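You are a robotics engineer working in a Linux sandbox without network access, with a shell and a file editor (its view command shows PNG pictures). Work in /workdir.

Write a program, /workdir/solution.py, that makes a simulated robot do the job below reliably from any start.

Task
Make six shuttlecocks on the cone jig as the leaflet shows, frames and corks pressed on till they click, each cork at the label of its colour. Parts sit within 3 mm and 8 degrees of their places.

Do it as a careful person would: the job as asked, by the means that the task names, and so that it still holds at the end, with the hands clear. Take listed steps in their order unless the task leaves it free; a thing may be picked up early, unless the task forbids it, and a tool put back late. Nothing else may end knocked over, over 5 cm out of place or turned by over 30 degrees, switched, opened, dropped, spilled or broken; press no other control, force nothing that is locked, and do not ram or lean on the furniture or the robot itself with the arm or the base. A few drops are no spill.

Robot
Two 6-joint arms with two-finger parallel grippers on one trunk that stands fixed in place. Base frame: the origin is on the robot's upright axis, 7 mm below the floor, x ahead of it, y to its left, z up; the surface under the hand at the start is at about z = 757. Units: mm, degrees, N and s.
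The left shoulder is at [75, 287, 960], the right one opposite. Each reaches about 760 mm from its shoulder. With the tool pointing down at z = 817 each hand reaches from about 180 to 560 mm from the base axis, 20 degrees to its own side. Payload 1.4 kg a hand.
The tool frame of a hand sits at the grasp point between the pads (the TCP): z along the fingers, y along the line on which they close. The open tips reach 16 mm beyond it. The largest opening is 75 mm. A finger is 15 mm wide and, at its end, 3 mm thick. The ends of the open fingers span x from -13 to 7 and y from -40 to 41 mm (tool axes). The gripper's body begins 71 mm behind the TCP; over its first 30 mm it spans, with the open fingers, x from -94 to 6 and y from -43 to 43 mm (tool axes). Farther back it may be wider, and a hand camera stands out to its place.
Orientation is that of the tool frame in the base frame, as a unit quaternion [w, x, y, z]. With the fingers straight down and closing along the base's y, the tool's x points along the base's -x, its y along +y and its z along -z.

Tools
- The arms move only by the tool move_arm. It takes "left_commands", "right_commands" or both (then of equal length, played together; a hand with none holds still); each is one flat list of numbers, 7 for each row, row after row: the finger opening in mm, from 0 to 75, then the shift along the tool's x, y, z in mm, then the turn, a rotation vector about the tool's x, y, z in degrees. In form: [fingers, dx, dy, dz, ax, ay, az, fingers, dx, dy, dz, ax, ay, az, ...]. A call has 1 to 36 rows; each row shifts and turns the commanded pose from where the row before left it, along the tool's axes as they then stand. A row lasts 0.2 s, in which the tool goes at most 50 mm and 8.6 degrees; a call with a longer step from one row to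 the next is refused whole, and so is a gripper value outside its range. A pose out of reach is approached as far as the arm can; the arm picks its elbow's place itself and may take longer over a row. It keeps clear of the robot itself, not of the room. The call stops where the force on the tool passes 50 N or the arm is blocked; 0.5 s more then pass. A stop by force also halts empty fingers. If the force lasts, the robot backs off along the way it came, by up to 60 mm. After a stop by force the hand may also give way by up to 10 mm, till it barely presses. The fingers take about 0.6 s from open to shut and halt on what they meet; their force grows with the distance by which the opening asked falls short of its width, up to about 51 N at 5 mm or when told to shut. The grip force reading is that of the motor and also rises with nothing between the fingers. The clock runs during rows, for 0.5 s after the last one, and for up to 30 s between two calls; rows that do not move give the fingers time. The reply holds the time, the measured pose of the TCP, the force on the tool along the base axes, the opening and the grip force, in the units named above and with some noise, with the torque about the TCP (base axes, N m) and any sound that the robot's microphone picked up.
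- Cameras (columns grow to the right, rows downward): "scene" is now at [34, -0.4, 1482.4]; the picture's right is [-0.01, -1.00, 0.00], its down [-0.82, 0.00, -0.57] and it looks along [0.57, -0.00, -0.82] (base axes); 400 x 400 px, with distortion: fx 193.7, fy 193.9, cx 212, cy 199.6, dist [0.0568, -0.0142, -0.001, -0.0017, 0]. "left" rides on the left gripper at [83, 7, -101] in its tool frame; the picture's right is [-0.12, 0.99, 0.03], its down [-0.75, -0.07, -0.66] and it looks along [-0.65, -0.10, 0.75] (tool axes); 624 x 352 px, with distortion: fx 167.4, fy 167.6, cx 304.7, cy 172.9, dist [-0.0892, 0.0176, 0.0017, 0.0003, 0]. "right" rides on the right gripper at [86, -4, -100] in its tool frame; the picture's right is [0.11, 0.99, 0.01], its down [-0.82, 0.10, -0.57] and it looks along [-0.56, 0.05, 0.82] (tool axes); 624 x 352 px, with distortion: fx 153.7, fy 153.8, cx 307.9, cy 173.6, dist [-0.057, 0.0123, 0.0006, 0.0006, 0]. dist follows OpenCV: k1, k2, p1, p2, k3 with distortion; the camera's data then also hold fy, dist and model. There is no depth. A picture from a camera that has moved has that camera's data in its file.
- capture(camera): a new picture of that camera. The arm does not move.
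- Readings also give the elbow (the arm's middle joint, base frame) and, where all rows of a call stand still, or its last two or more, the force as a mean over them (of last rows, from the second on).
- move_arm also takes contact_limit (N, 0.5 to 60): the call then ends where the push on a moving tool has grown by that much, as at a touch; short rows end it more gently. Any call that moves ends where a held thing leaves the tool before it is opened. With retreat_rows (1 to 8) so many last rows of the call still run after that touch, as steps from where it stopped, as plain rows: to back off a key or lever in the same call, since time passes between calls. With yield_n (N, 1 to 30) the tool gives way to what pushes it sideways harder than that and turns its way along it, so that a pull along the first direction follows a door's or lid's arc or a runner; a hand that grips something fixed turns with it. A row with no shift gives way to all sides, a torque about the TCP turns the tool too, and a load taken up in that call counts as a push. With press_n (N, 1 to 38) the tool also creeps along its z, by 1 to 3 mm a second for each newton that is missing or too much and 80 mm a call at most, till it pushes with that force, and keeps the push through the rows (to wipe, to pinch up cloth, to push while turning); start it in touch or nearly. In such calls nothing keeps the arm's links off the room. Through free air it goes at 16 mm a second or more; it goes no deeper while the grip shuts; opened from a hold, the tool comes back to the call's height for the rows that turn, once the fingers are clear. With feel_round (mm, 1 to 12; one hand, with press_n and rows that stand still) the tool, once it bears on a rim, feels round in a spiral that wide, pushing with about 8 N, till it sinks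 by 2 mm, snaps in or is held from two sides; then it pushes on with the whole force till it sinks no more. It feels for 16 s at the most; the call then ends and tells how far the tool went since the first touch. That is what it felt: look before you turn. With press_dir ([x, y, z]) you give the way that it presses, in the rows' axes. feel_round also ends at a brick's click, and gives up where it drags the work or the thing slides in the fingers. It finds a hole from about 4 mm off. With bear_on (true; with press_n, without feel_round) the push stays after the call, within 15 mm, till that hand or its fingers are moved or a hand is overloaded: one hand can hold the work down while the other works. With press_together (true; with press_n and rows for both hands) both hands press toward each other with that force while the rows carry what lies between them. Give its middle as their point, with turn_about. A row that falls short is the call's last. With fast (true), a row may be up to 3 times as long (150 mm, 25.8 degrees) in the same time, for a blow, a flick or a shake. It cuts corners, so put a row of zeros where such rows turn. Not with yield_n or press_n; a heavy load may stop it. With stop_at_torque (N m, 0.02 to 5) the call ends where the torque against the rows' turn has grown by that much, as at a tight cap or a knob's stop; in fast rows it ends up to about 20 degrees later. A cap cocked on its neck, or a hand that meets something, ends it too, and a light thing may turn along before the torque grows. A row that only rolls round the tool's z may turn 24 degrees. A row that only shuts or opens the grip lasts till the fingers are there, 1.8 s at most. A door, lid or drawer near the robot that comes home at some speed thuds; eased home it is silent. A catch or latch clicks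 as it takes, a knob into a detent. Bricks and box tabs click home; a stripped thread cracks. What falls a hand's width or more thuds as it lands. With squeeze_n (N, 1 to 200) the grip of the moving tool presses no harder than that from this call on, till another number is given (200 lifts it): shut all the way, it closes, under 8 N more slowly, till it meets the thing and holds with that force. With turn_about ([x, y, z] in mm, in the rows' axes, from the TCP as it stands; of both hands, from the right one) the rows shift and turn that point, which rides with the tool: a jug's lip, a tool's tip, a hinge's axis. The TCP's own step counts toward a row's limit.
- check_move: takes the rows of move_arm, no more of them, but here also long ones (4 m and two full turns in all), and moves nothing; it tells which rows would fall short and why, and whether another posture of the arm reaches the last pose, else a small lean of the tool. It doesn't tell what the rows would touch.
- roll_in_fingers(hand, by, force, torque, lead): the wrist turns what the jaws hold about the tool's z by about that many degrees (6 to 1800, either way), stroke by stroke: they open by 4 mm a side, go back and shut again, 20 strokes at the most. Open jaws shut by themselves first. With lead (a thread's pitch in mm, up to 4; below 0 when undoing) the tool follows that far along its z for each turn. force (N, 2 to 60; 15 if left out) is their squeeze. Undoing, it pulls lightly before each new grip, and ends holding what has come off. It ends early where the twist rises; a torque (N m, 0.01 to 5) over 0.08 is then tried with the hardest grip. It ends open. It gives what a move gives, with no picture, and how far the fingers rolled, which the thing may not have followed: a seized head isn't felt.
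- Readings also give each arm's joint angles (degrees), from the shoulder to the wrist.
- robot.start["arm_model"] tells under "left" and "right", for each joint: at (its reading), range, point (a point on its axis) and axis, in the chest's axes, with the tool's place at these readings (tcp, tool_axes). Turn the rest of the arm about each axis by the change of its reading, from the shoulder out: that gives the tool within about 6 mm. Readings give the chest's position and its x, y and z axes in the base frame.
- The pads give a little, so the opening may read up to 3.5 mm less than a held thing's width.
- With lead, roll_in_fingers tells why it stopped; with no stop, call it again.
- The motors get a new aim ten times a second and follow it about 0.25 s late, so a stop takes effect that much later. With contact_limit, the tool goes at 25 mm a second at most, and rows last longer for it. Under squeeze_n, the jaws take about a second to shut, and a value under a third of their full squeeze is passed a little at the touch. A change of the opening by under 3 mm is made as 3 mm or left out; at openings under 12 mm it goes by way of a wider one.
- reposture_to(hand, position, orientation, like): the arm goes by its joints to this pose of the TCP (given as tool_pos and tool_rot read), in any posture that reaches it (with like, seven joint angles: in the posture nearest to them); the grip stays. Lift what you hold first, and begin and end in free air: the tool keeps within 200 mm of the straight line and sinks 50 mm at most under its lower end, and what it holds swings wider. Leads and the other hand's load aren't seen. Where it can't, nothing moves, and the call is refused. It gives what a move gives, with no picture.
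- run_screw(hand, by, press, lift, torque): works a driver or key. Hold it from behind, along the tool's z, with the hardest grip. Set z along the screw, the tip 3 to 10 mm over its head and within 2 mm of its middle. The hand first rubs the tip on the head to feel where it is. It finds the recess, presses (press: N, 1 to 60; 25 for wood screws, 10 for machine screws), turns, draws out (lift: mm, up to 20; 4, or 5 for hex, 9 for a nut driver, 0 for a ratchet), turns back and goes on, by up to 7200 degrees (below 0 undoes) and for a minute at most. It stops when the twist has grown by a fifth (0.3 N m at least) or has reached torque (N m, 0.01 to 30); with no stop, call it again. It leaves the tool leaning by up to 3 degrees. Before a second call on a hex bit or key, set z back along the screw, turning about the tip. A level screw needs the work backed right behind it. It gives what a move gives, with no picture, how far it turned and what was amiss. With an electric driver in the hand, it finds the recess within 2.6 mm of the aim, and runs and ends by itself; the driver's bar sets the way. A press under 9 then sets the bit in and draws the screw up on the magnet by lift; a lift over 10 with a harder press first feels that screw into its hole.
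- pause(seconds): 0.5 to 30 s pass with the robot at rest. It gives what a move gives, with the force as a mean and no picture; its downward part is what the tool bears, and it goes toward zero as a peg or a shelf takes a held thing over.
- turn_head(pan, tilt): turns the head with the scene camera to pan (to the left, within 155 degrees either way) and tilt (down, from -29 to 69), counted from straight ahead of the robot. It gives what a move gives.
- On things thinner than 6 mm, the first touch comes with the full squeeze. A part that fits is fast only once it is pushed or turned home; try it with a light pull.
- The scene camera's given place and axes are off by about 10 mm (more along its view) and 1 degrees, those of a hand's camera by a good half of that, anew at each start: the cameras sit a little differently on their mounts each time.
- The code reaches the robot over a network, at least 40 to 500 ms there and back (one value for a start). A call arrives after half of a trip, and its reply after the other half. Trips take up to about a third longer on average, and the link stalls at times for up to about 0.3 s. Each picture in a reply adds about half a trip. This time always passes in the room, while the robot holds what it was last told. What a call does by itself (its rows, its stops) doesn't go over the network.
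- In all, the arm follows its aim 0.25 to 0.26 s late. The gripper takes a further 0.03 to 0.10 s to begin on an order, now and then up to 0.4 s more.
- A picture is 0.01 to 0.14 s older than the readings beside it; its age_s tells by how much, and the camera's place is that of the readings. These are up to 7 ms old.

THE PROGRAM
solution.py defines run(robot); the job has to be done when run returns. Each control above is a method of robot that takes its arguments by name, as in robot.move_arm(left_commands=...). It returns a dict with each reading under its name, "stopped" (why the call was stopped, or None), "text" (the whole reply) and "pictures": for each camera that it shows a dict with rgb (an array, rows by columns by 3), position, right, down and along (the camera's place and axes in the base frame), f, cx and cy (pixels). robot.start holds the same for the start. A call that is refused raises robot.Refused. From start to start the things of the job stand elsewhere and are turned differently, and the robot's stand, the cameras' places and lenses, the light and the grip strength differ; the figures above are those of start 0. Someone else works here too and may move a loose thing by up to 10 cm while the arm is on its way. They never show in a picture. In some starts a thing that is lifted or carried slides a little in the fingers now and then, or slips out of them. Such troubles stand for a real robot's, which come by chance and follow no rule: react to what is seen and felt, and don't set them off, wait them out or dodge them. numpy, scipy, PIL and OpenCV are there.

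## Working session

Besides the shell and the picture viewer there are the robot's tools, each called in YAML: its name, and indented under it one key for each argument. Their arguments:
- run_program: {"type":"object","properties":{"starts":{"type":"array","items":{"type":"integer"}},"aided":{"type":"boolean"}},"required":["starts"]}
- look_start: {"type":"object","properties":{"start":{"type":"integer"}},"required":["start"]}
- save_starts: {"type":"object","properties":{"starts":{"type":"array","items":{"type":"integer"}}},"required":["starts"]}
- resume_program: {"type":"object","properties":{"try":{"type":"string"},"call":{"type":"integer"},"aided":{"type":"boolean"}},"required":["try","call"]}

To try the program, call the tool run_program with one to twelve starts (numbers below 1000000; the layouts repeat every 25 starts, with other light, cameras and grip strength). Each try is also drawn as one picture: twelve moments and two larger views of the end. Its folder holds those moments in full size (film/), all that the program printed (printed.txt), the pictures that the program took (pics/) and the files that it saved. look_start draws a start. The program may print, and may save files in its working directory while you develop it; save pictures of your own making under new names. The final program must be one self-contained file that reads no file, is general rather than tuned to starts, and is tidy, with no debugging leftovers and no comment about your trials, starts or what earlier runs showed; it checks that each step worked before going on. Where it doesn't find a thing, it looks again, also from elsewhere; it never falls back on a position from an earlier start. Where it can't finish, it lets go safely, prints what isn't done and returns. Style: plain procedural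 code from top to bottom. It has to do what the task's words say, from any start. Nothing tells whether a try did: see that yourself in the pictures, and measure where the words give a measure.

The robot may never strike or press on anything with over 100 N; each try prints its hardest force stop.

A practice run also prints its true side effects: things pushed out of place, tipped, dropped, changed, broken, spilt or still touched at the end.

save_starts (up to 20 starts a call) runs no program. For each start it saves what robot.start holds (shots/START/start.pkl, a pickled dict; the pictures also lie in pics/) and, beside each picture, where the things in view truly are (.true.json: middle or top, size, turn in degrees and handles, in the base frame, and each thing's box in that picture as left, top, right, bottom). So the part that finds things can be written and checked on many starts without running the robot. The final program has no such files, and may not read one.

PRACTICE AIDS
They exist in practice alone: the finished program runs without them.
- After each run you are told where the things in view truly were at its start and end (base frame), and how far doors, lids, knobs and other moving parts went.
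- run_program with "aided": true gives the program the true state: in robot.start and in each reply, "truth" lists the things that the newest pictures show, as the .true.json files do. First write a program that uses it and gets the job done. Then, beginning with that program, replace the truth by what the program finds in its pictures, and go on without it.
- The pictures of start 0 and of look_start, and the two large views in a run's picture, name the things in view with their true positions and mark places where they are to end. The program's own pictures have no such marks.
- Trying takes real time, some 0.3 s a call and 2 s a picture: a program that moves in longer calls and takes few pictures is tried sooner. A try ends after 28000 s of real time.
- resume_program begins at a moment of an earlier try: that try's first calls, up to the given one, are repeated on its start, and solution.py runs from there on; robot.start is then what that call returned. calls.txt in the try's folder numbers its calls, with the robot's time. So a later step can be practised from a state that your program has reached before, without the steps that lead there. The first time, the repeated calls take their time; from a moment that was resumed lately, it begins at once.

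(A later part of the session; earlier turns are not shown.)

```bash
cd /workdir && grep -v EXP runs/034_start166/notes.txt | awk -F'[][]' '$2>=123 && $2<=133' | cut -c1-150; grep -v EXP runs/034_start224/notes.txt | awk -F'[][]' '$2>=275 && $2<=290' | cut -c1-150; cat src/p4*.py
```

```text
[131] FEW MARKS 1 False
# ---------------------------------------------------------------- the map

def prior_spread():
    arm = np.r_[14, 7, 6, np.radians([.4, 1.2, 1.]), np.radians([1, .8, .8, 3.5, 3, 3]),
                np.radians([.25, .3, .3]), .5, .35, .4, np.radians([.2, .2, .2]), play_spread()]
    sigma = np.r_[.06, 12, 20, 20, .1, 8, 8, 15, np.radians([1, 1, 1]), arm, arm, [.6] * 12, [30] * 2 * MOST_PARTS]
    return np.diag(sigma ** 2)


def play_spread():
    return np.radians([.12, .07, .07, .12, .12, .15])


def begin(robot):
    S.robot, S.reply = robot, robot.start
    S.held = S.busy = None
    S.lens, S.mount, S.clicks = {}, {}, 0
    S.opening, S.astray = dict.fromkeys(HANDS, 75.), dict.fromkeys(HANDS, False)
    S.aim = {hand: read_pose(hand, S.reply) for hand in HANDS}
    for hand, (place, axes) in S.aim.items():
        picture = robot.start['pictures'][hand]
        S.mount[hand] = axes.T @ (picture['position'] - place), axes.T @ camera_axes(picture)


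def clear_map():
    S.P = prior_spread()
    S.x = np.zeros(len(S.P))
    S.x[[SCALE, TABLE]] = 1., 750.
    for hand in HANDS:
        S.x[ARM[hand]][SAG] = np.radians([.4, .2, .4])
    S.last_joints = {hand: np.zeros(6) for hand in HANDS}
    S.label_hues = {column: np.zeros(3) for column in CONE_COLUMNS}
    spots = (slice(at, at + 2) for at in range(FIRST_SPOT, len(S.x), 2))
    S.seats = [SimpleNamespace(row=row, column=column, level=0, seen=0, failures=0, spot=next(spots))
               for row in CONE_ROWS for column in CONE_COLUMNS]
    S.spots, S.parts, S.strays, S.stale, S.leaflet = list(spots), [], [], False, None


def camera_axes(picture):
    return np.array([picture['right'], picture['down'], picture['along']], float).T


def capture(camera):
    picture = S.robot.capture(camera=camera)['pictures'][camera]
    if camera not in S.lens:
        S.lens[camera] = make_lens(picture)
    rgb = np.asarray(picture['rgb'], np.float32)
    chroma = rgb - rgb.mean(2, keepdims=True)
    view = SimpleNamespace(camera=camera, lens=S.lens[camera], rgb=rgb, chroma=chroma,
                           bright=detail(rgb[..., 0], 4), vivid=detail(np.linalg.norm(chroma, axis=2), 4),
                           place=np.array(picture['position'], float), axes=camera_axes(picture))
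    if camera in HANDS:
        view.joints, view.opening = read_joints(camera, S.reply), S.reply[camera + '_opening']
    return view


def camera_pose(x, view):
    """Where the camera truly was, in the table frame."""
    if view.camera == 'scene':
        return view.place + x[SCENE][:3] - x[TABLE] * UP, rot(x[SCENE][3:]) @ view.axes
    hand = view.camera
    axes = view.axes @ S.mount[hand][1].T
    place, axes = corrected(x, hand, view.joints, view.place - axes @ S.mount[hand][0], axes)
    offset, turn = mount_of(hand, x[ARM[hand]][MOUNT])
    return place + axes @ offset, axes @ turn


def on_level(view, uv, height):
    """The point at a height over the table that a pixel shows."""
    eye, axes = camera_pose(S.x, view)
    way = axes @ ray(view.lens, uv)
    return eye + way * (height - eye[2]) / min(way[2], -.01)


def on_jig(x, point):
    return np.r_[x[JIG][:2], 0] + rot([0, 0, x[JIG][2]]) @ point * x[SCALE]


def seat_place(x, seat, height):
    return on_jig(x, [seat.row, seat.column, height]) + np.r_[x[seat.spot], 0] * (seat.level > 0)


def part_place(x, part, height=0.):
    return np.r_[x[part.spot], (part.base + height) * x[SCALE]]


def new_part(kind):
    return SimpleNamespace(kind=kind, hue=np.zeros(3), failures=0, relays=0)


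def enter(part, place, sigma, base=0.):
    """Enters a part in the map as standing at this place, with its foot at the height base."""
    part.spot = next(spot for spot in S.spots if all(spot != other.spot for other in S.parts))
    part.base, part.misses, part.sightings, part.known = base, 0, 0, False
    S.parts.append(part)
    S.x[part.spot] = place[:2]
    loosen(part.spot, sigma)


def forget(part):
    S.parts = [other for other in S.parts if other is not part]


def landmarks():
    """Everything in the map that a picture can be matched with."""
    marks = [SimpleNamespace(part=part, seat=None, shape=shape_of(part.kind), height=MARK[part.kind])
             for part in S.parts]
    for seat in S.seats:
        shape, height = shape_of('cone'), PLATE_TOP + MARK['cone']
        if seat.level:
            shape, height = stack_shape(seat.level), SEATED['crown'] + MARK['crown']
        marks.append(SimpleNamespace(part=None, seat=seat, shape=shape, height=height))
    return marks + [SimpleNamespace(part=None, seat=None, shape=shape_of('label'), column=column)
                    for column in CONE_COLUMNS]


def mark_places(x, marks):
    return np.array([part_place(x, mark.part, mark.height) if mark.part
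                     else seat_place(x, mark.seat, mark.height) if mark.seat
                     else on_jig(x, [LABEL_ROW, mark.column, PLATE_TOP]) for mark in marks])


def expected(x, view, marks):
    """Where marks lie in the camera's frame, and how that changes with the state."""
    eye, axes = camera_pose(x, view)
    places = mark_places(x, marks)
    centres = (places - eye) @ axes
    slopes = np.zeros((len(marks), 3, len(x)))
    own = range(len(x))[ARM.get(view.camera, SCENE)]
    for i in [*range(JIG.stop), *own]:
        moved = x.copy()
        moved[i] += 1e-5
        if i in own or i == TABLE:
            new_eye, new_axes = camera_pose(moved, view)
            slopes[..., i] = ((places - new_eye) @ new_axes - centres) * 1e5
        else:
            slopes[..., i] = (mark_places(moved, marks) - places) @ axes * 1e5
    for slope, mark in zip(slopes, marks):
        if mark.part or (mark.seat and mark.seat.level):
            slope[:, (mark.part or mark.seat).spot] = axes[:2].T
    return centres, slopes


def loosen(indices, sigma, keep=0.):
    """Forgets (all but the share keep of) what is known about some entries of the state."""
    S.P[indices, :] *= keep
    S.P[:, indices] *= keep
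    S.P[indices, indices] += np.diag(np.ones(indices.stop - indices.start) * sigma ** 2 * (1 - keep ** 2))


def update(view, marks):
    """Robust Kalman update with the fitted marks; gives those that agree with the rest."""
    if not marks:
        return []
    seen = np.array([mark.fit.centre for mark in marks]) / S.x[SCALE]
    whiten = np.array([np.linalg.inv(np.linalg.cholesky(mark.fit.spread[:3, :3])) for mark in marks])
    x, weight = S.x, np.ones(len(marks))
    for _ in range(3):
        centres, slopes = expected(x, view, marks)
        slopes[..., SCALE] -= seen
        slopes = (whiten @ slopes).reshape(-1, len(x))
        news = np.einsum('nij,nj->ni', whiten, seen * x[SCALE] - centres).ravel() + slopes @ (x - S.x)
        shared = slopes @ S.P
        for _ in range(5):
            gain = np.linalg.solve(shared @ slopes.T + np.diag(np.repeat(1 / weight, 3)), shared).T
            misfit = ((news - slopes @ (gain @ news)).reshape(-1, 3) ** 2).sum(1)
            weight = 1 / (1 + misfit / 5)
        x = S.x + gain @ news
    S.x, S.P = x, S.P - gain @ shared
    S.P = (S.P + S.P.T) / 2
    return [mark for mark, value in zip(marks, misfit) if value < 25]


def in_picture(view, centre):
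    middle = view.lens.size / 2
    return centre[2] > .2 * length(centre) and np.all(np.abs(pixel(view.lens, centre) - middle) < middle - 8)


def best_turn(view, marks):
    """The turn of the camera that lines all marks up with the picture at once."""
    span = np.radians(np.arange(-12, 12.1, .75))
    turns = Rotation.from_rotvec(np.stack(np.meshgrid(span, span, span), -1).reshape(-1, 3)).as_matrix()
    votes = np.zeros(len(turns))
    for mark in marks:
        scores = np.maximum(match_map(view, mark.shape, mark.centre, mark.axes, 60), 0) ** 3
        shift = pixel(view.lens, turns @ mark.centre) - pixel(view.lens, mark.centre)
        u, v = np.clip(np.round(shift).astype(int) + 60, 0, 120).T
        votes += blur(cv2.dilate(scores, disc_kernel(4)), 1.5)[v, u]
    return turns[np.argmax(votes)]


def match_marks(view, free):
    """Fits the marks that are in clear view, the nearest first; gives those that were tried."""
    marks, free = landmarks(), free.copy()
    axes = camera_pose(S.x, view)[1].T @ rot([0, 0, S.x[JIG][2]])
    for mark, centre, slope in zip(marks, *expected(S.x, view, marks)):
        across = np.cross(unit(centre), slope.T).T
        mark.centre, mark.axes, mark.fit = centre, axes, None
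        mark.doubt = np.sqrt(np.trace(across @ S.P @ across.T)) * view.lens.f / length(centre)
        mark.clear = (length(centre) < (480 if view.camera in HANDS else 1500)
                      and (unit(centre) @ axes[:, 2] < -.17 or mark.shape[-1][0] == 'dome' and length(centre) < 220)
                      and in_picture(view, centre))
    marks = sorted((mark for mark in marks if mark.centre[2] > .2 * length(mark.centre)),
                   key=lambda mark: length(mark.centre))
    clear = [mark for mark in marks if mark.clear]
    adrift = len(clear) >= 4 and min(mark.doubt for mark in clear) > 4 and view.camera in HANDS
    turn = best_turn(view, clear) if adrift else np.eye(3)
    for mark in marks:
        centre, mark.axes = turn @ mark.centre, turn @ mark.axes
        if mark.clear:
            radius = 8 if adrift else int(np.clip(3 * mark.doubt + 1, 3, min(24, 22 * view.lens.f / length(centre))))
            mark.fit = fit(view, free, mark.shape, search(view, mark.shape, centre, mark.axes, radius), mark.axes)
            if mark.fit and length(pixel(view.lens, mark.fit.centre) - pixel(view.lens, centre)) > 2:
                mark.fit = max(mark.fit, fit(view, free, mark.shape, centre, mark.axes) or mark.fit,
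                               key=lambda match: match.score)
        mark.found = recognised(mark.shape, mark.fit)
        if mark.found:
            centre = mark.fit.centre
            if mark.part and mark.part.kind == 'cork' or mark.shape[0][0] == 'label':
                mark.hue = hue_of(view, free, mark.shape, centre, mark.axes)
        if mark.shape[0][0] != 'label':
            hide(free, outline(view.lens, mark.shape, centre, mark.axes), 1)
    return [mark for mark in marks if mark.fit]


def observe(view, free=None):
    """Matches the map with a picture and updates it; gives the marks that were recognised."""
    free = free_pixels(view) if free is None else free
    if view.camera in HANDS:
        hand = view.camera
        keep = np.exp(-length(view.joints - S.last_joints[hand]) / .3) * .8
        play = slice(ARM[hand].start + PLAY.start, ARM[hand].stop)
        S.x[play] *= keep
        loosen(play, play_spread(), keep)
        S.last_joints[hand] = view.joints
    marks = match_marks(view, free)
    if view.camera in HANDS and len(marks) > 2 and np.mean([mark.found for mark in marks]) < .5:
        loosen(play, 8 * play_spread())
        marks = match_marks(view, free)
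    agreed = update(view, [mark for mark in marks if mark.found])
    for mark in marks:
        if mark.part and not mark.part.base and length(mark.centre) < 350:
            mark.part.misses += 1
    for mark in agreed:
        if mark.part:
            mark.part.misses = 0
            mark.part.sightings += view.camera in HANDS
            mark.part.hue = mark.part.hue + getattr(mark, 'hue', 0)
        elif not mark.seat:
            S.label_hues[mark.column] += mark.hue
    for part, other in combinations(S.parts, 2):
        if part.kind == other.kind and length(S.x[part.spot] - S.x[other.spot]) < RADIUS[part.kind]:
            forget(other)
            S.stale = True
    return agreed


def probe(view, shape, place, reach, freedoms):
    """Looks for an upright shape near a place; gives its fit, with the place found, or None."""
    eye, axes = camera_pose(S.x, view)
    centre = (place - eye) @ axes
    if length(centre) > 320 or not in_picture(view, centre):
        return None
    start = search(view, shape, centre, axes.T, int(reach * view.lens.f / length(centre)) + 1)
    match = fit(view, free_pixels(view), shape, start, axes.T, freedoms)
    if not recognised(shape, match):
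        return None
    match.place, match.likeness = eye + axes @ match.centre, match_map(view, shape, match.centre, axes.T, 1).max()
    return match


def identify(view, part):
    """Finds out which kind of part stands about where this one is mapped; tells whether any does."""
    options = []
    for kind in KINDS:
        place = part_place(S.x, part, MARK[kind])
        for reach in (5, 20):
            match = probe(view, shape_of(kind), place, reach, 3)
            rise = abs(match.place[2] - place[2]) if match else np.inf
            if rise < 7 and (match.likeness > .3 or kind == part.kind and not part.misses and match.score > .5):
                options.append((match.score + match.likeness - .05 * rise, kind, match.place))
    if options:
        _, kind, place = max(options, key=lambda option: option[0])
        if kind != part.kind or length(place[:2] - S.x[part.spot]) > 4:
            say('IDENTIFIED', part.kind, kind, S.x[part.spot], place[:2])
            forget(part)
            part.kind, part.hue = kind, np.zeros(3)
            enter(part, place, 4.)
            observe(view)
    return bool(options) and any(other is part for other in S.parts)


def level_seen(view, seat):
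    """How many parts a picture shows on a cone, or None if it doesn't tell."""
    for level, kind in reversed(list(enumerate(('cone', *KINDS)))):
        solid = [layer for layer in shape_of(kind) if layer[0] not in ('ring', 'ribs')]
        place = seat_place(S.x, seat, SEATED[kind] + MARK[kind])
        match = probe(view, solid, place, 4, 2)
        if match and length(match.place - place) < 4.5:
            return level
    return None


def hue_of(view, free, shape, centre, axes):
    """Votes for red, green and blue from a cork's stripe or a label, more for a better view."""
    area = window(view.lens, outline(view.lens, shape, centre, axes), 5)
    faces = draw(shape, view.lens.rays[area], centre, axes)
    first, last = (np.maximum(blur(face[0], .7) - .5, 0) ** 2 * free[area] for face in (faces[0], faces[-1]))
    if min(first.sum(), last.sum()) < .05:
        return np.zeros(3)
    colour = np.tensordot(first, view.rgb[area], 2) / first.sum()
    if shape[0][0] != 'label':
        colour = colour * last.sum() / np.tensordot(last, view.rgb[area] + 1, 2)
    return (colour / colour.mean() - 1) * first.sum()


def colour_of(hue):
    return COLOURS[np.argmax(hue)] if length(hue) > .1 else None
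```

```bash
cd /workdir && cat src/p7*.py; cat t72.py; python3 t72.py 030_start316
```

```text
# ---------------------------------------------------------------- planning

def raised(pose, height):
    return pose[0] + height * UP, pose[1]


def tilt_of(axes):
    return np.degrees(np.arctan2(-axes[2, 0], -axes[2, 2]))


def yaw_of(axes):
    return np.degrees(np.arctan2(-axes[0, 1], axes[1, 1]))


def stack_top(seat):
    if not seat.level:
        return PLATE_TOP + MARK['cone']
    return SEATED[KINDS[seat.level - 1]] + HEIGHT[KINDS[seat.level - 1]]


def posts(ignore=()):
    """What stands on the table and the jig, as rows of x, y, foot radius, top radius, height."""
    rows = [[*S.x[part.spot], RADIUS[part.kind], max(.62 * RADIUS[part.kind], 11.), HEIGHT[part.kind]]
            for part in S.parts if not any(part is other for other in ignore)]
    rows += [[*seat_place(S.x, seat, 0.)[:2], 35., 18., stack_top(seat)] for seat in S.seats
             if not any(seat is other for other in ignore)]
    rows += [[*place[:2], 35., 30., 60.] for place in S.strays]
    return np.array(rows) * np.r_[1, 1, [S.x[SCALE]] * 3]


def room_around(points, ignore=()):
    """How far points are from the parts, the jig, the leaflet, the wall and the robot's deck."""
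    x, y, z = points.T
    px, py, foot, top, height = posts(ignore).T[..., None]
    beside = np.hypot(x - px, y - py) - foot + (foot - top) * np.clip(z / height, 0, 1)
    gaps = [np.hypot(np.maximum(beside, 0), np.maximum(z - height, 0)).min(0)]
    on_plate = (points - on_jig(S.x, np.r_[PLATE_MIDDLE, 0])) @ rot([0, 0, S.x[JIG][2]])
    gaps.append((np.abs(on_plate) - np.r_[PLATE_HALF, PLATE_TOP] * S.x[SCALE]).max(1))
    gaps.append(inland(points)[:, 1] + WALL_GAP)
    gaps.append(np.maximum(x - 160, z - 100))
    if S.leaflet:
        behind, along, _ = ((points - S.leaflet.foot) @ S.leaflet.axes).T
        gaps.append(np.max([z * np.sin(LEAFLET_LEAN) - behind * np.cos(LEAFLET_LEAN), behind - 220,
                            np.abs(along) - S.leaflet.half_width], 0) - 4)
    return np.min(gaps, 0)


def camera_ball(hand):
    place, axes = mount_of(hand, S.x[ARM[hand]][MOUNT])
    return np.r_[place - 6 * axes[:, 2], 12.]


def hand_balls(hand, opening):
    """Balls that stand for the gripper and its camera: x, y, z in the tool frame, and radius."""
    finger = [(0, 1.5, 12, 2), (3, 4, -12, 4), (-28, 2, -12, 3), (-50, 3, -39, 3), (-4, 15, -52, 10)]
    body = [(x, 43, z, 2) for x in (-94, -44, 6) for z in (-71, -110, -160)]
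    half = np.vstack([np.add(finger, [0, opening / 2, 0, 0]), body])
    camera = camera_ball(hand)
    return np.vstack([half, half * [1, -1, 1, 1], [(6, 0, -71, 2), (45, 0, -120, 12)],
                      camera + np.outer([-8, 0, 8], [0, 1, 0, 0])])


def clearance(hand, pose, opening, ignore=()):
    balls = hand_balls(hand, opening)
    return (room_around(pose[0] + balls[:, :3] @ pose[1].T, ignore) - balls[:, 3]).min()


def grip_pose(hand, kind, foot, tilt, yaw):
    """The tool's pose for holding an upright part; higher if the camera would meet the table."""
    axes = tool_axes(yaw, tilt)
    ahead = np.interp(tilt, [0, 10, 20, 32, 45, 55], [7, 5, 3, 1.5, .3, -.5]) - (kind == 'frame')
    tips = foot + TIP_HEIGHT[kind] * S.x[SCALE] * UP - ahead * rot([0, 0, np.radians(yaw)])[:, 0]
    pose = tips - axes @ TIP_CORNER, axes
    return raised(pose, np.clip(-camera_height(hand, pose), 0, TIP_RISE[kind] * S.x[SCALE]))


def camera_height(hand, pose):
    ball = camera_ball(hand)
    return pose[0][2] + pose[1][2] @ ball[:3] - ball[3]


def best_yaw(hand, kind, foot, tilt, ignore):
    """The cost and the yaw of the best way to hold a part here with this tilt."""
    best = np.inf, 0.
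    for swing in (0, 15, -15, 30, -30, 45, -45, 60, -60, 75, -75):
        cost = abs(swing) * (.03 + tilt / 300)
        if cost >= best[0]:
            break
        yaw = bearing(hand, foot) + swing
        pose = grip_pose(hand, kind, foot, tilt, yaw)
        spare = min(spare_reach(hand, *raised(pose, height)) for height in (0, 20))
        if spare < 2:
            if spare > -100 and not swing:
                break
            continue
        room = clearance(hand, pose, OPEN_WIDTH[kind] * S.x[SCALE], ignore)
        if room > 4 and camera_height(hand, pose) > -4:
            cost += .7 * max(16 - room, 0) + .25 * max(26 - spare, 0) + .7 * max(12 - spare, 0)
            best = min(best, (cost, yaw))
    return best


def ways_to(kind, foot, ignore, most_tilt):
    """For each hand and tilt that can hold a part here: the cost and the yaw."""
    ways = {}
    for hand in HANDS:
        distance = length((foot - shoulder(hand))[:2])
        for tilt in range(12 if distance > 230 else 0, most_tilt + 1, 4):
            if distance < 520 + 4.5 * tilt:
                cost, yaw = best_yaw(hand, kind, foot, tilt, ignore)
                if cost < np.inf:
                    ways[hand, tilt] = cost + (tilt - 14) ** 2 / 60, yaw
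    return ways


def ways_to_part(part):
    return ways_to(part.kind, part_place(S.x, part), [part], 60)


def ways_to_seat(seat):
    kind = KINDS[seat.level]
    ways = ways_to(kind, seat_place(S.x, seat, SEATED[kind]), [seat], 52)
    least = min((tilt for _, tilt in ways), default=0)
    return {key: way for key, way in ways.items() if key[1] <= max(32, least + 4)}


def direct_ways(part, picks, drops):
    """The costs of the grips that serve for taking and for fitting, unless two grips do much better."""
    costs = {key: picks[key][0] + drops[key][0] for key in picks if key in drops}
    return {key: cost for key, cost in costs.items()
            if part.relays or cost < min(picks.values())[0] + 2 * min(drops.values())[0] + RELAY_COST}


def suits(part, seat):
    return part.kind != 'cork' or colour_of(part.hue) == colour_of(S.label_hues[seat.column])


def choose(parts, seats):
    """Shares the parts out to the seats; gives the first part, its seat, and the ways to both."""
    if not parts:
        return None
    picks, drops = [ways_to_part(part) for part in parts], [ways_to_seat(seat) for seat in seats]
    costs = np.full((len(parts), len(seats)), 1e4)
    for i, j in np.ndindex(costs.shape):
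        if suits(parts[i], seats[j]):
            costs[i, j] = min(direct_ways(parts[i], picks[i], drops[j]).values(), default=60. if picks[i] else 300.)
            costs[i, j] += 100 * (parts[i].failures + seats[j].failures)
    i, j = min(zip(*linear_sum_assignment(costs)), key=lambda pair: costs[pair] - seats[pair[1]].row)
    return (parts[i], seats[j], picks[i], drops[j]) if costs[i, j] < 1e4 else None


def free_spots(part, grip, next_grip):
    """Bare places and yaws, best first, to set a part down with one hand and tilt for another to take."""
    grid = mesh(np.arange(260, 620, 20), np.arange(-420, 361, 20), 0.)
    grid = grid[inland(grid).min(-1) > RADIUS[part.kind] + 35]
    room = room_around(grid + 5 * UP, [part]) - RADIUS[part.kind]
    awkward = sum(np.maximum(np.abs(np.linalg.norm((grid - shoulder(hand))[:, :2], axis=1) - 400) - 70, 0)
                  for hand, _ in (grip, next_grip))
    costs = awkward / 8 + np.maximum(60 - room, 0) / 4 + np.linalg.norm(grid[:, :2] - S.x[part.spot], axis=1) / 60
    options = []
    for index in [index for index in np.argsort(costs) if room[index] > 15][:120]:
        if len(options) > 2 and costs[index] > min(options)[0]:
            break
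        (cost, yaw), (next_cost, _) = (best_yaw(hand, part.kind, grid[index], tilt, [part])
                                       for hand, tilt in (grip, next_grip))
        if cost + next_cost < np.inf:
            options.append((costs[index] + cost + next_cost, index, yaw))
    return [(grid[index], yaw) for _, index, yaw in sorted(options)[:3]]


def off_wall(hand, pose):
    """The pose, shifted sideways as far as it takes to keep the hand off the wall."""
    balls = hand_balls(hand, max(S.opening[hand], S.reply[hand + '_opening']))
    room = (inland(pose[0] + balls[:, :3] @ pose[1].T)[:, 1] - balls[:, 3]).min()
    return pose[0] + [0, min(room, 0), 0], pose[1]


def aloft(hand, place, yaw, tilt):
    """A pose over a place, high enough to pass over everything and leaning as its reach needs."""
    for lean in np.arange(tilt, tilt + 45, 3):
        axes = tool_axes(yaw, lean)
        below = max(18., -camera_height(hand, (np.zeros(3), axes)), -axes[2] @ S.held.foot if S.held else 0)
        pose = off_wall(hand, (np.r_[place[:2], max(place[2], posts()[:, 4].max() + below + 30)], axes))
        if spare_reach(hand, *pose) > 4:
            return pose
        if lean > max(tilt, 30):
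            place = place + 10 * unit(np.r_[(shoulder(hand) - place)[:2], 0])
    return pose


def viewpoints(place):
    """Hands and poses from which a place can be seen well, the nearest hand first."""
    poses = [(hand, aloft(hand, place, bearing(hand, place) + swing, tilt))
             for hand in sorted(HANDS, key=lambda hand: length((place - shoulder(hand))[:2]))
             for swing, tilt in ((0, 24), (25, 34), (-25, 44))]
    return [(hand, pose) for hand, pose in poses
            if spare_reach(hand, *pose) > 4 and clearance(hand, pose, 75.) > 12 and length((pose[0] - place)[:2]) < 60]


def route(hand, goal):
    """Poses that lead up, over everything and round the leaflet, and down to the goal."""
    def polar(pose):
        swing = bearing(hand, pose[0])
        return np.array([length((pose[0] - shoulder(hand))[:2]), swing, pose[0][2],
                         (yaw_of(pose[1]) - swing + 180) % 360 - 180, tilt_of(pose[1])])

    start, end = polar(tool_pose(hand)), polar(goal)
    count = int(max(np.abs(end - start) / [35, 4, 35, 6, 6])) + 2
    poses = []
    for index, (radius, swing, height, yaw, tilt) in enumerate(np.linspace(start, end, count)):
        for back in range(0, 200 if 0 < index < count - 1 else 1, 15):
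            place = shoulder(hand) * [1, 1, 0] + rot([0, 0, np.radians(swing)]) @ [radius - back, 0, height]
            pose = aloft(hand, place, swing + yaw, tilt)
            if clearance(hand, pose, 60.) > 12 or radius - back < 350:
                break
        poses.append(pose)
    return poses + [goal]


exec(open('/workdir/load.py').read())
import re,sys
np.set_printoptions(precision=1)
def say(*a): pass
for f in sorted(glob.glob('runs/%s*/notes.txt'%sys.argv[1])):
    n=f.split('/')[1]
    for m in re.finditer(r'\[(\d+)\] NOT THERE (\w+) \[([^\]]*)\]',open(f).read()):
        i=int(m[1]); xy=np.array(m[3].split(),float)
        try: v=restore(n,i)
        except Exception as e: print(n,i,'err',e); continue
        part=min(S.parts,key=lambda p:length(S.x[p.spot]-xy))
        S.P[part.spot, part.spot] += 4 * np.eye(2)
        ag=observe(v); mine=[k for k in ag if k.part is part]
        out=[]
        for kind in KINDS:
            place = part_place(S.x, part, MARK[kind])
            for reach in (5,20):
                k=probe(v,shape_of(kind),place,reach,3)
                if k: out.append('%s%d s%.2f l%.2f %s'%(kind,reach,k.score,k.likeness,k.place-place))
        print(n,i,part.kind,xy,'misses',part.misses,'agreed',['%.2f'%k.fit.score for k in mine],out)
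030_start316 184 frame [ 488.  -328.2] misses 1 agreed [] []
030_start316 190 frame [ 573.7 -173. ] misses 1 agreed [] []
030_start316 196 frame [ 517.8 -182.6] misses 1 agreed [] []
030_start316 282 frame [ 519.6 -185.6] misses 1 agreed [] []
030_start316 289 frame [ 573.1 -175.6] misses 1 agreed [] []
030_start316 295 frame [ 486.8 -331.5] misses 1 agreed [] []
030_start316 324 frame [ 515.4 -181.8] misses 1 agreed [] []
030_start316 330 frame [ 571.3 -171.9] misses 1 agreed [] []
030_start316 336 frame [ 485.7 -327.9] misses 1 agreed [] []
030_start316 346 cork [ 242.6 -682.3] misses 1 agreed [] []
030_start316 353 cork [ 587.9 -177.6] misses 1 agreed [] []
030_start316 385 frame [ 516.2 -183.7] misses 1 agreed [] []
```

```bash
cd /workdir && cat m.py load.py; python3 m.py 030_start316 0.8 3 184,190,196,346,353,385; python3 m.py 2>&1 | tail -1
```

```text
# python3 m.py RUN scale cols idx,a-b [crop]
exec(open('/workdir/load.py').read())
import sys
def mont(run,sc,sel,crop):
    P=picfiles(run); ims=[]
    for part in sel.split(','):
        a,b=(part.split('-')*2)[:2] if '-' not in part else part.split('-')
        for i in P:
            if int(a)<=i<=int(b):
                im=cv2.imread(P[i]); im=im[::-1,::-1] if 'scene' not in P[i] else cv2.resize(im[90:316],(624,352),interpolation=cv2.INTER_CUBIC)
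                if crop: im=im[crop[1]:crop[3],crop[0]:crop[2]]
                im=cv2.resize(im,None,fx=sc,fy=sc,interpolation=cv2.INTER_CUBIC); cv2.putText(im,str(i),(3,14),0,.5,(0,255,255),1); ims.append(im)
    return ims
a=sys.argv; crop=list(map(int,a[5].split(','))) if len(a)>5 else None
cv2.imwrite('/workdir/v/a.png',grid([im for r,s in zip(a[1].split('+'),a[4].split('+')) for im in mont(r,float(a[2]),s,crop)],int(a[3])))
import os; os.environ["OMP_NUM_THREADS"]=os.environ["OPENBLAS_NUM_THREADS"]="1"
import glob
for _f in sorted(glob.glob('/workdir/src/p*.py')): exec(compile(open(_f).read(),_f,'exec'))
from geo import log, shots, save, grid, start
np.set_printoptions(suppress=True,linewidth=200)
KIND={'feather crown':'crown','nylon frame':'frame'}
class Replay:
    def __init__(s,d): s.start=d
    def capture(s,camera): return s.d
def view_of(d):
    S.robot.d=d; S.reply=d; return capture(list(d['pictures'])[0])
import pickle
def rlog(name): return pickle.load(open(glob.glob(f'/workdir/runs/{name}/log.pkl')[0],'rb'))
def commands(L,h):
    p,R=read_pose(h,L[0][2]); out=[]
    for i,(n,kw,d) in enumerate(L):
        if n=='move_arm' and h+'_commands' in kw:
            for r in np.reshape(kw[h+'_commands'],(-1,7)): p=p+R@r[1:4].round(1); R=R@rot(np.radians(r[4:].round(2)))
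            out.append((i,p,R,d))
    return out
def plot(series,w=300,hh=130,title='',ylim=None):
    im=np.full((hh,w,3),255,np.uint8); A=np.concatenate([np.asarray(s,float) for s in series]); lo,hi=ylim or (A.min(),A.max()+1e-9)
    Y=lambda v:int(hh-5-(v-lo)/(hi-lo)*(hh-10))
    cv2.line(im,(0,Y(0)),(w,Y(0)),(200,200,200))
    for s,c in zip(series,[(200,0,0),(0,0,220),(0,150,0),(0,0,0),(200,120,0),(150,0,150)]):
        pts=np.array([[int(3+i*(w-6)/max(len(s)-1,1)),Y(v)] for i,v in enumerate(s)],np.int32); cv2.polylines(im,[pts],False,c,1,cv2.LINE_AA)
        for p in pts: cv2.circle(im,tuple(map(int,p)),1,c,-1)
    cv2.putText(im,'%s %.2f..%.2f'%(title,lo,hi),(3,10),0,.35,(0,0,0)); cv2.rectangle(im,(0,0),(w-1,hh-1),(0,0,0)); return im
import os
def picfiles(name,L=None):
    D=os.path.dirname(glob.glob(f'/workdir/runs/{name}/log.pkl')[0]); L=L or rlog(name)
    fs=sorted([f for f in glob.glob(D+'/pics/*.png') if '/000_' not in f],key=lambda f:int(f.split('/')[-1].split('_')[0]))
    idx=[i for i,(n,kw,d) in enumerate(L) if n=='capture']
    assert len(idx)==len(fs),(len(idx),len(fs))
    return dict(zip(idx,fs))
def jac(h,q):
    p,R=forward(h,q); return np.array([np.r_[(forward(h,q+d)[0]-p)/1000,turn_of(forward(h,q+d)[1]@R.T)]*1e5 for d in np.eye(6)*1e-5]).T
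_C={}
def restore(name,idx):
    """sets S as it was before the picture idx was observed; gives the view"""
    if name not in _C:
        _C.clear(); D=os.path.dirname(glob.glob(f'/workdir/runs/{name}/log.pkl')[0]); L=rlog(name); _C[name]=L,picfiles(name,L),pickle.load(open(D+'/snaps.pkl','rb')); S.lens={}
    L,P,SN=_C[name]
    if idx is None: return sorted(SN)
    vars(S).update(pickle.loads(SN[idx])); keep=S.reply
    d=dict(L[idx][2]); c=L[idx][1]['camera']; d['pictures']={c:dict(d['pictures'][c],rgb=cv2.imread(P[idx])[...,::-1])}
    S.robot=Replay(L[0][2]); S.robot.d=d
    S.reply=next(L[j][2] for j in range(idx,-1,-1) if L[j][0]!='capture'); v=capture(c); S.reply=keep; return v
cv2.setNumThreads(1)
_restore=restore
def restore(name,idx):
    v=_restore(name,idx)
    if idx is not None:
        S.parts=[p for p in S.parts if getattr(p,'state','standing')=='standing']
        for p in S.parts: p.sightings=getattr(p,'sightings',0); p.base=getattr(p,'base',0); p.relays=getattr(p,'relays',0)
        if isinstance(S.leaflet,tuple): S.leaflet=None
        S.strays=getattr(S,'strays',[])
    return v
IndexError: list index out of range
```

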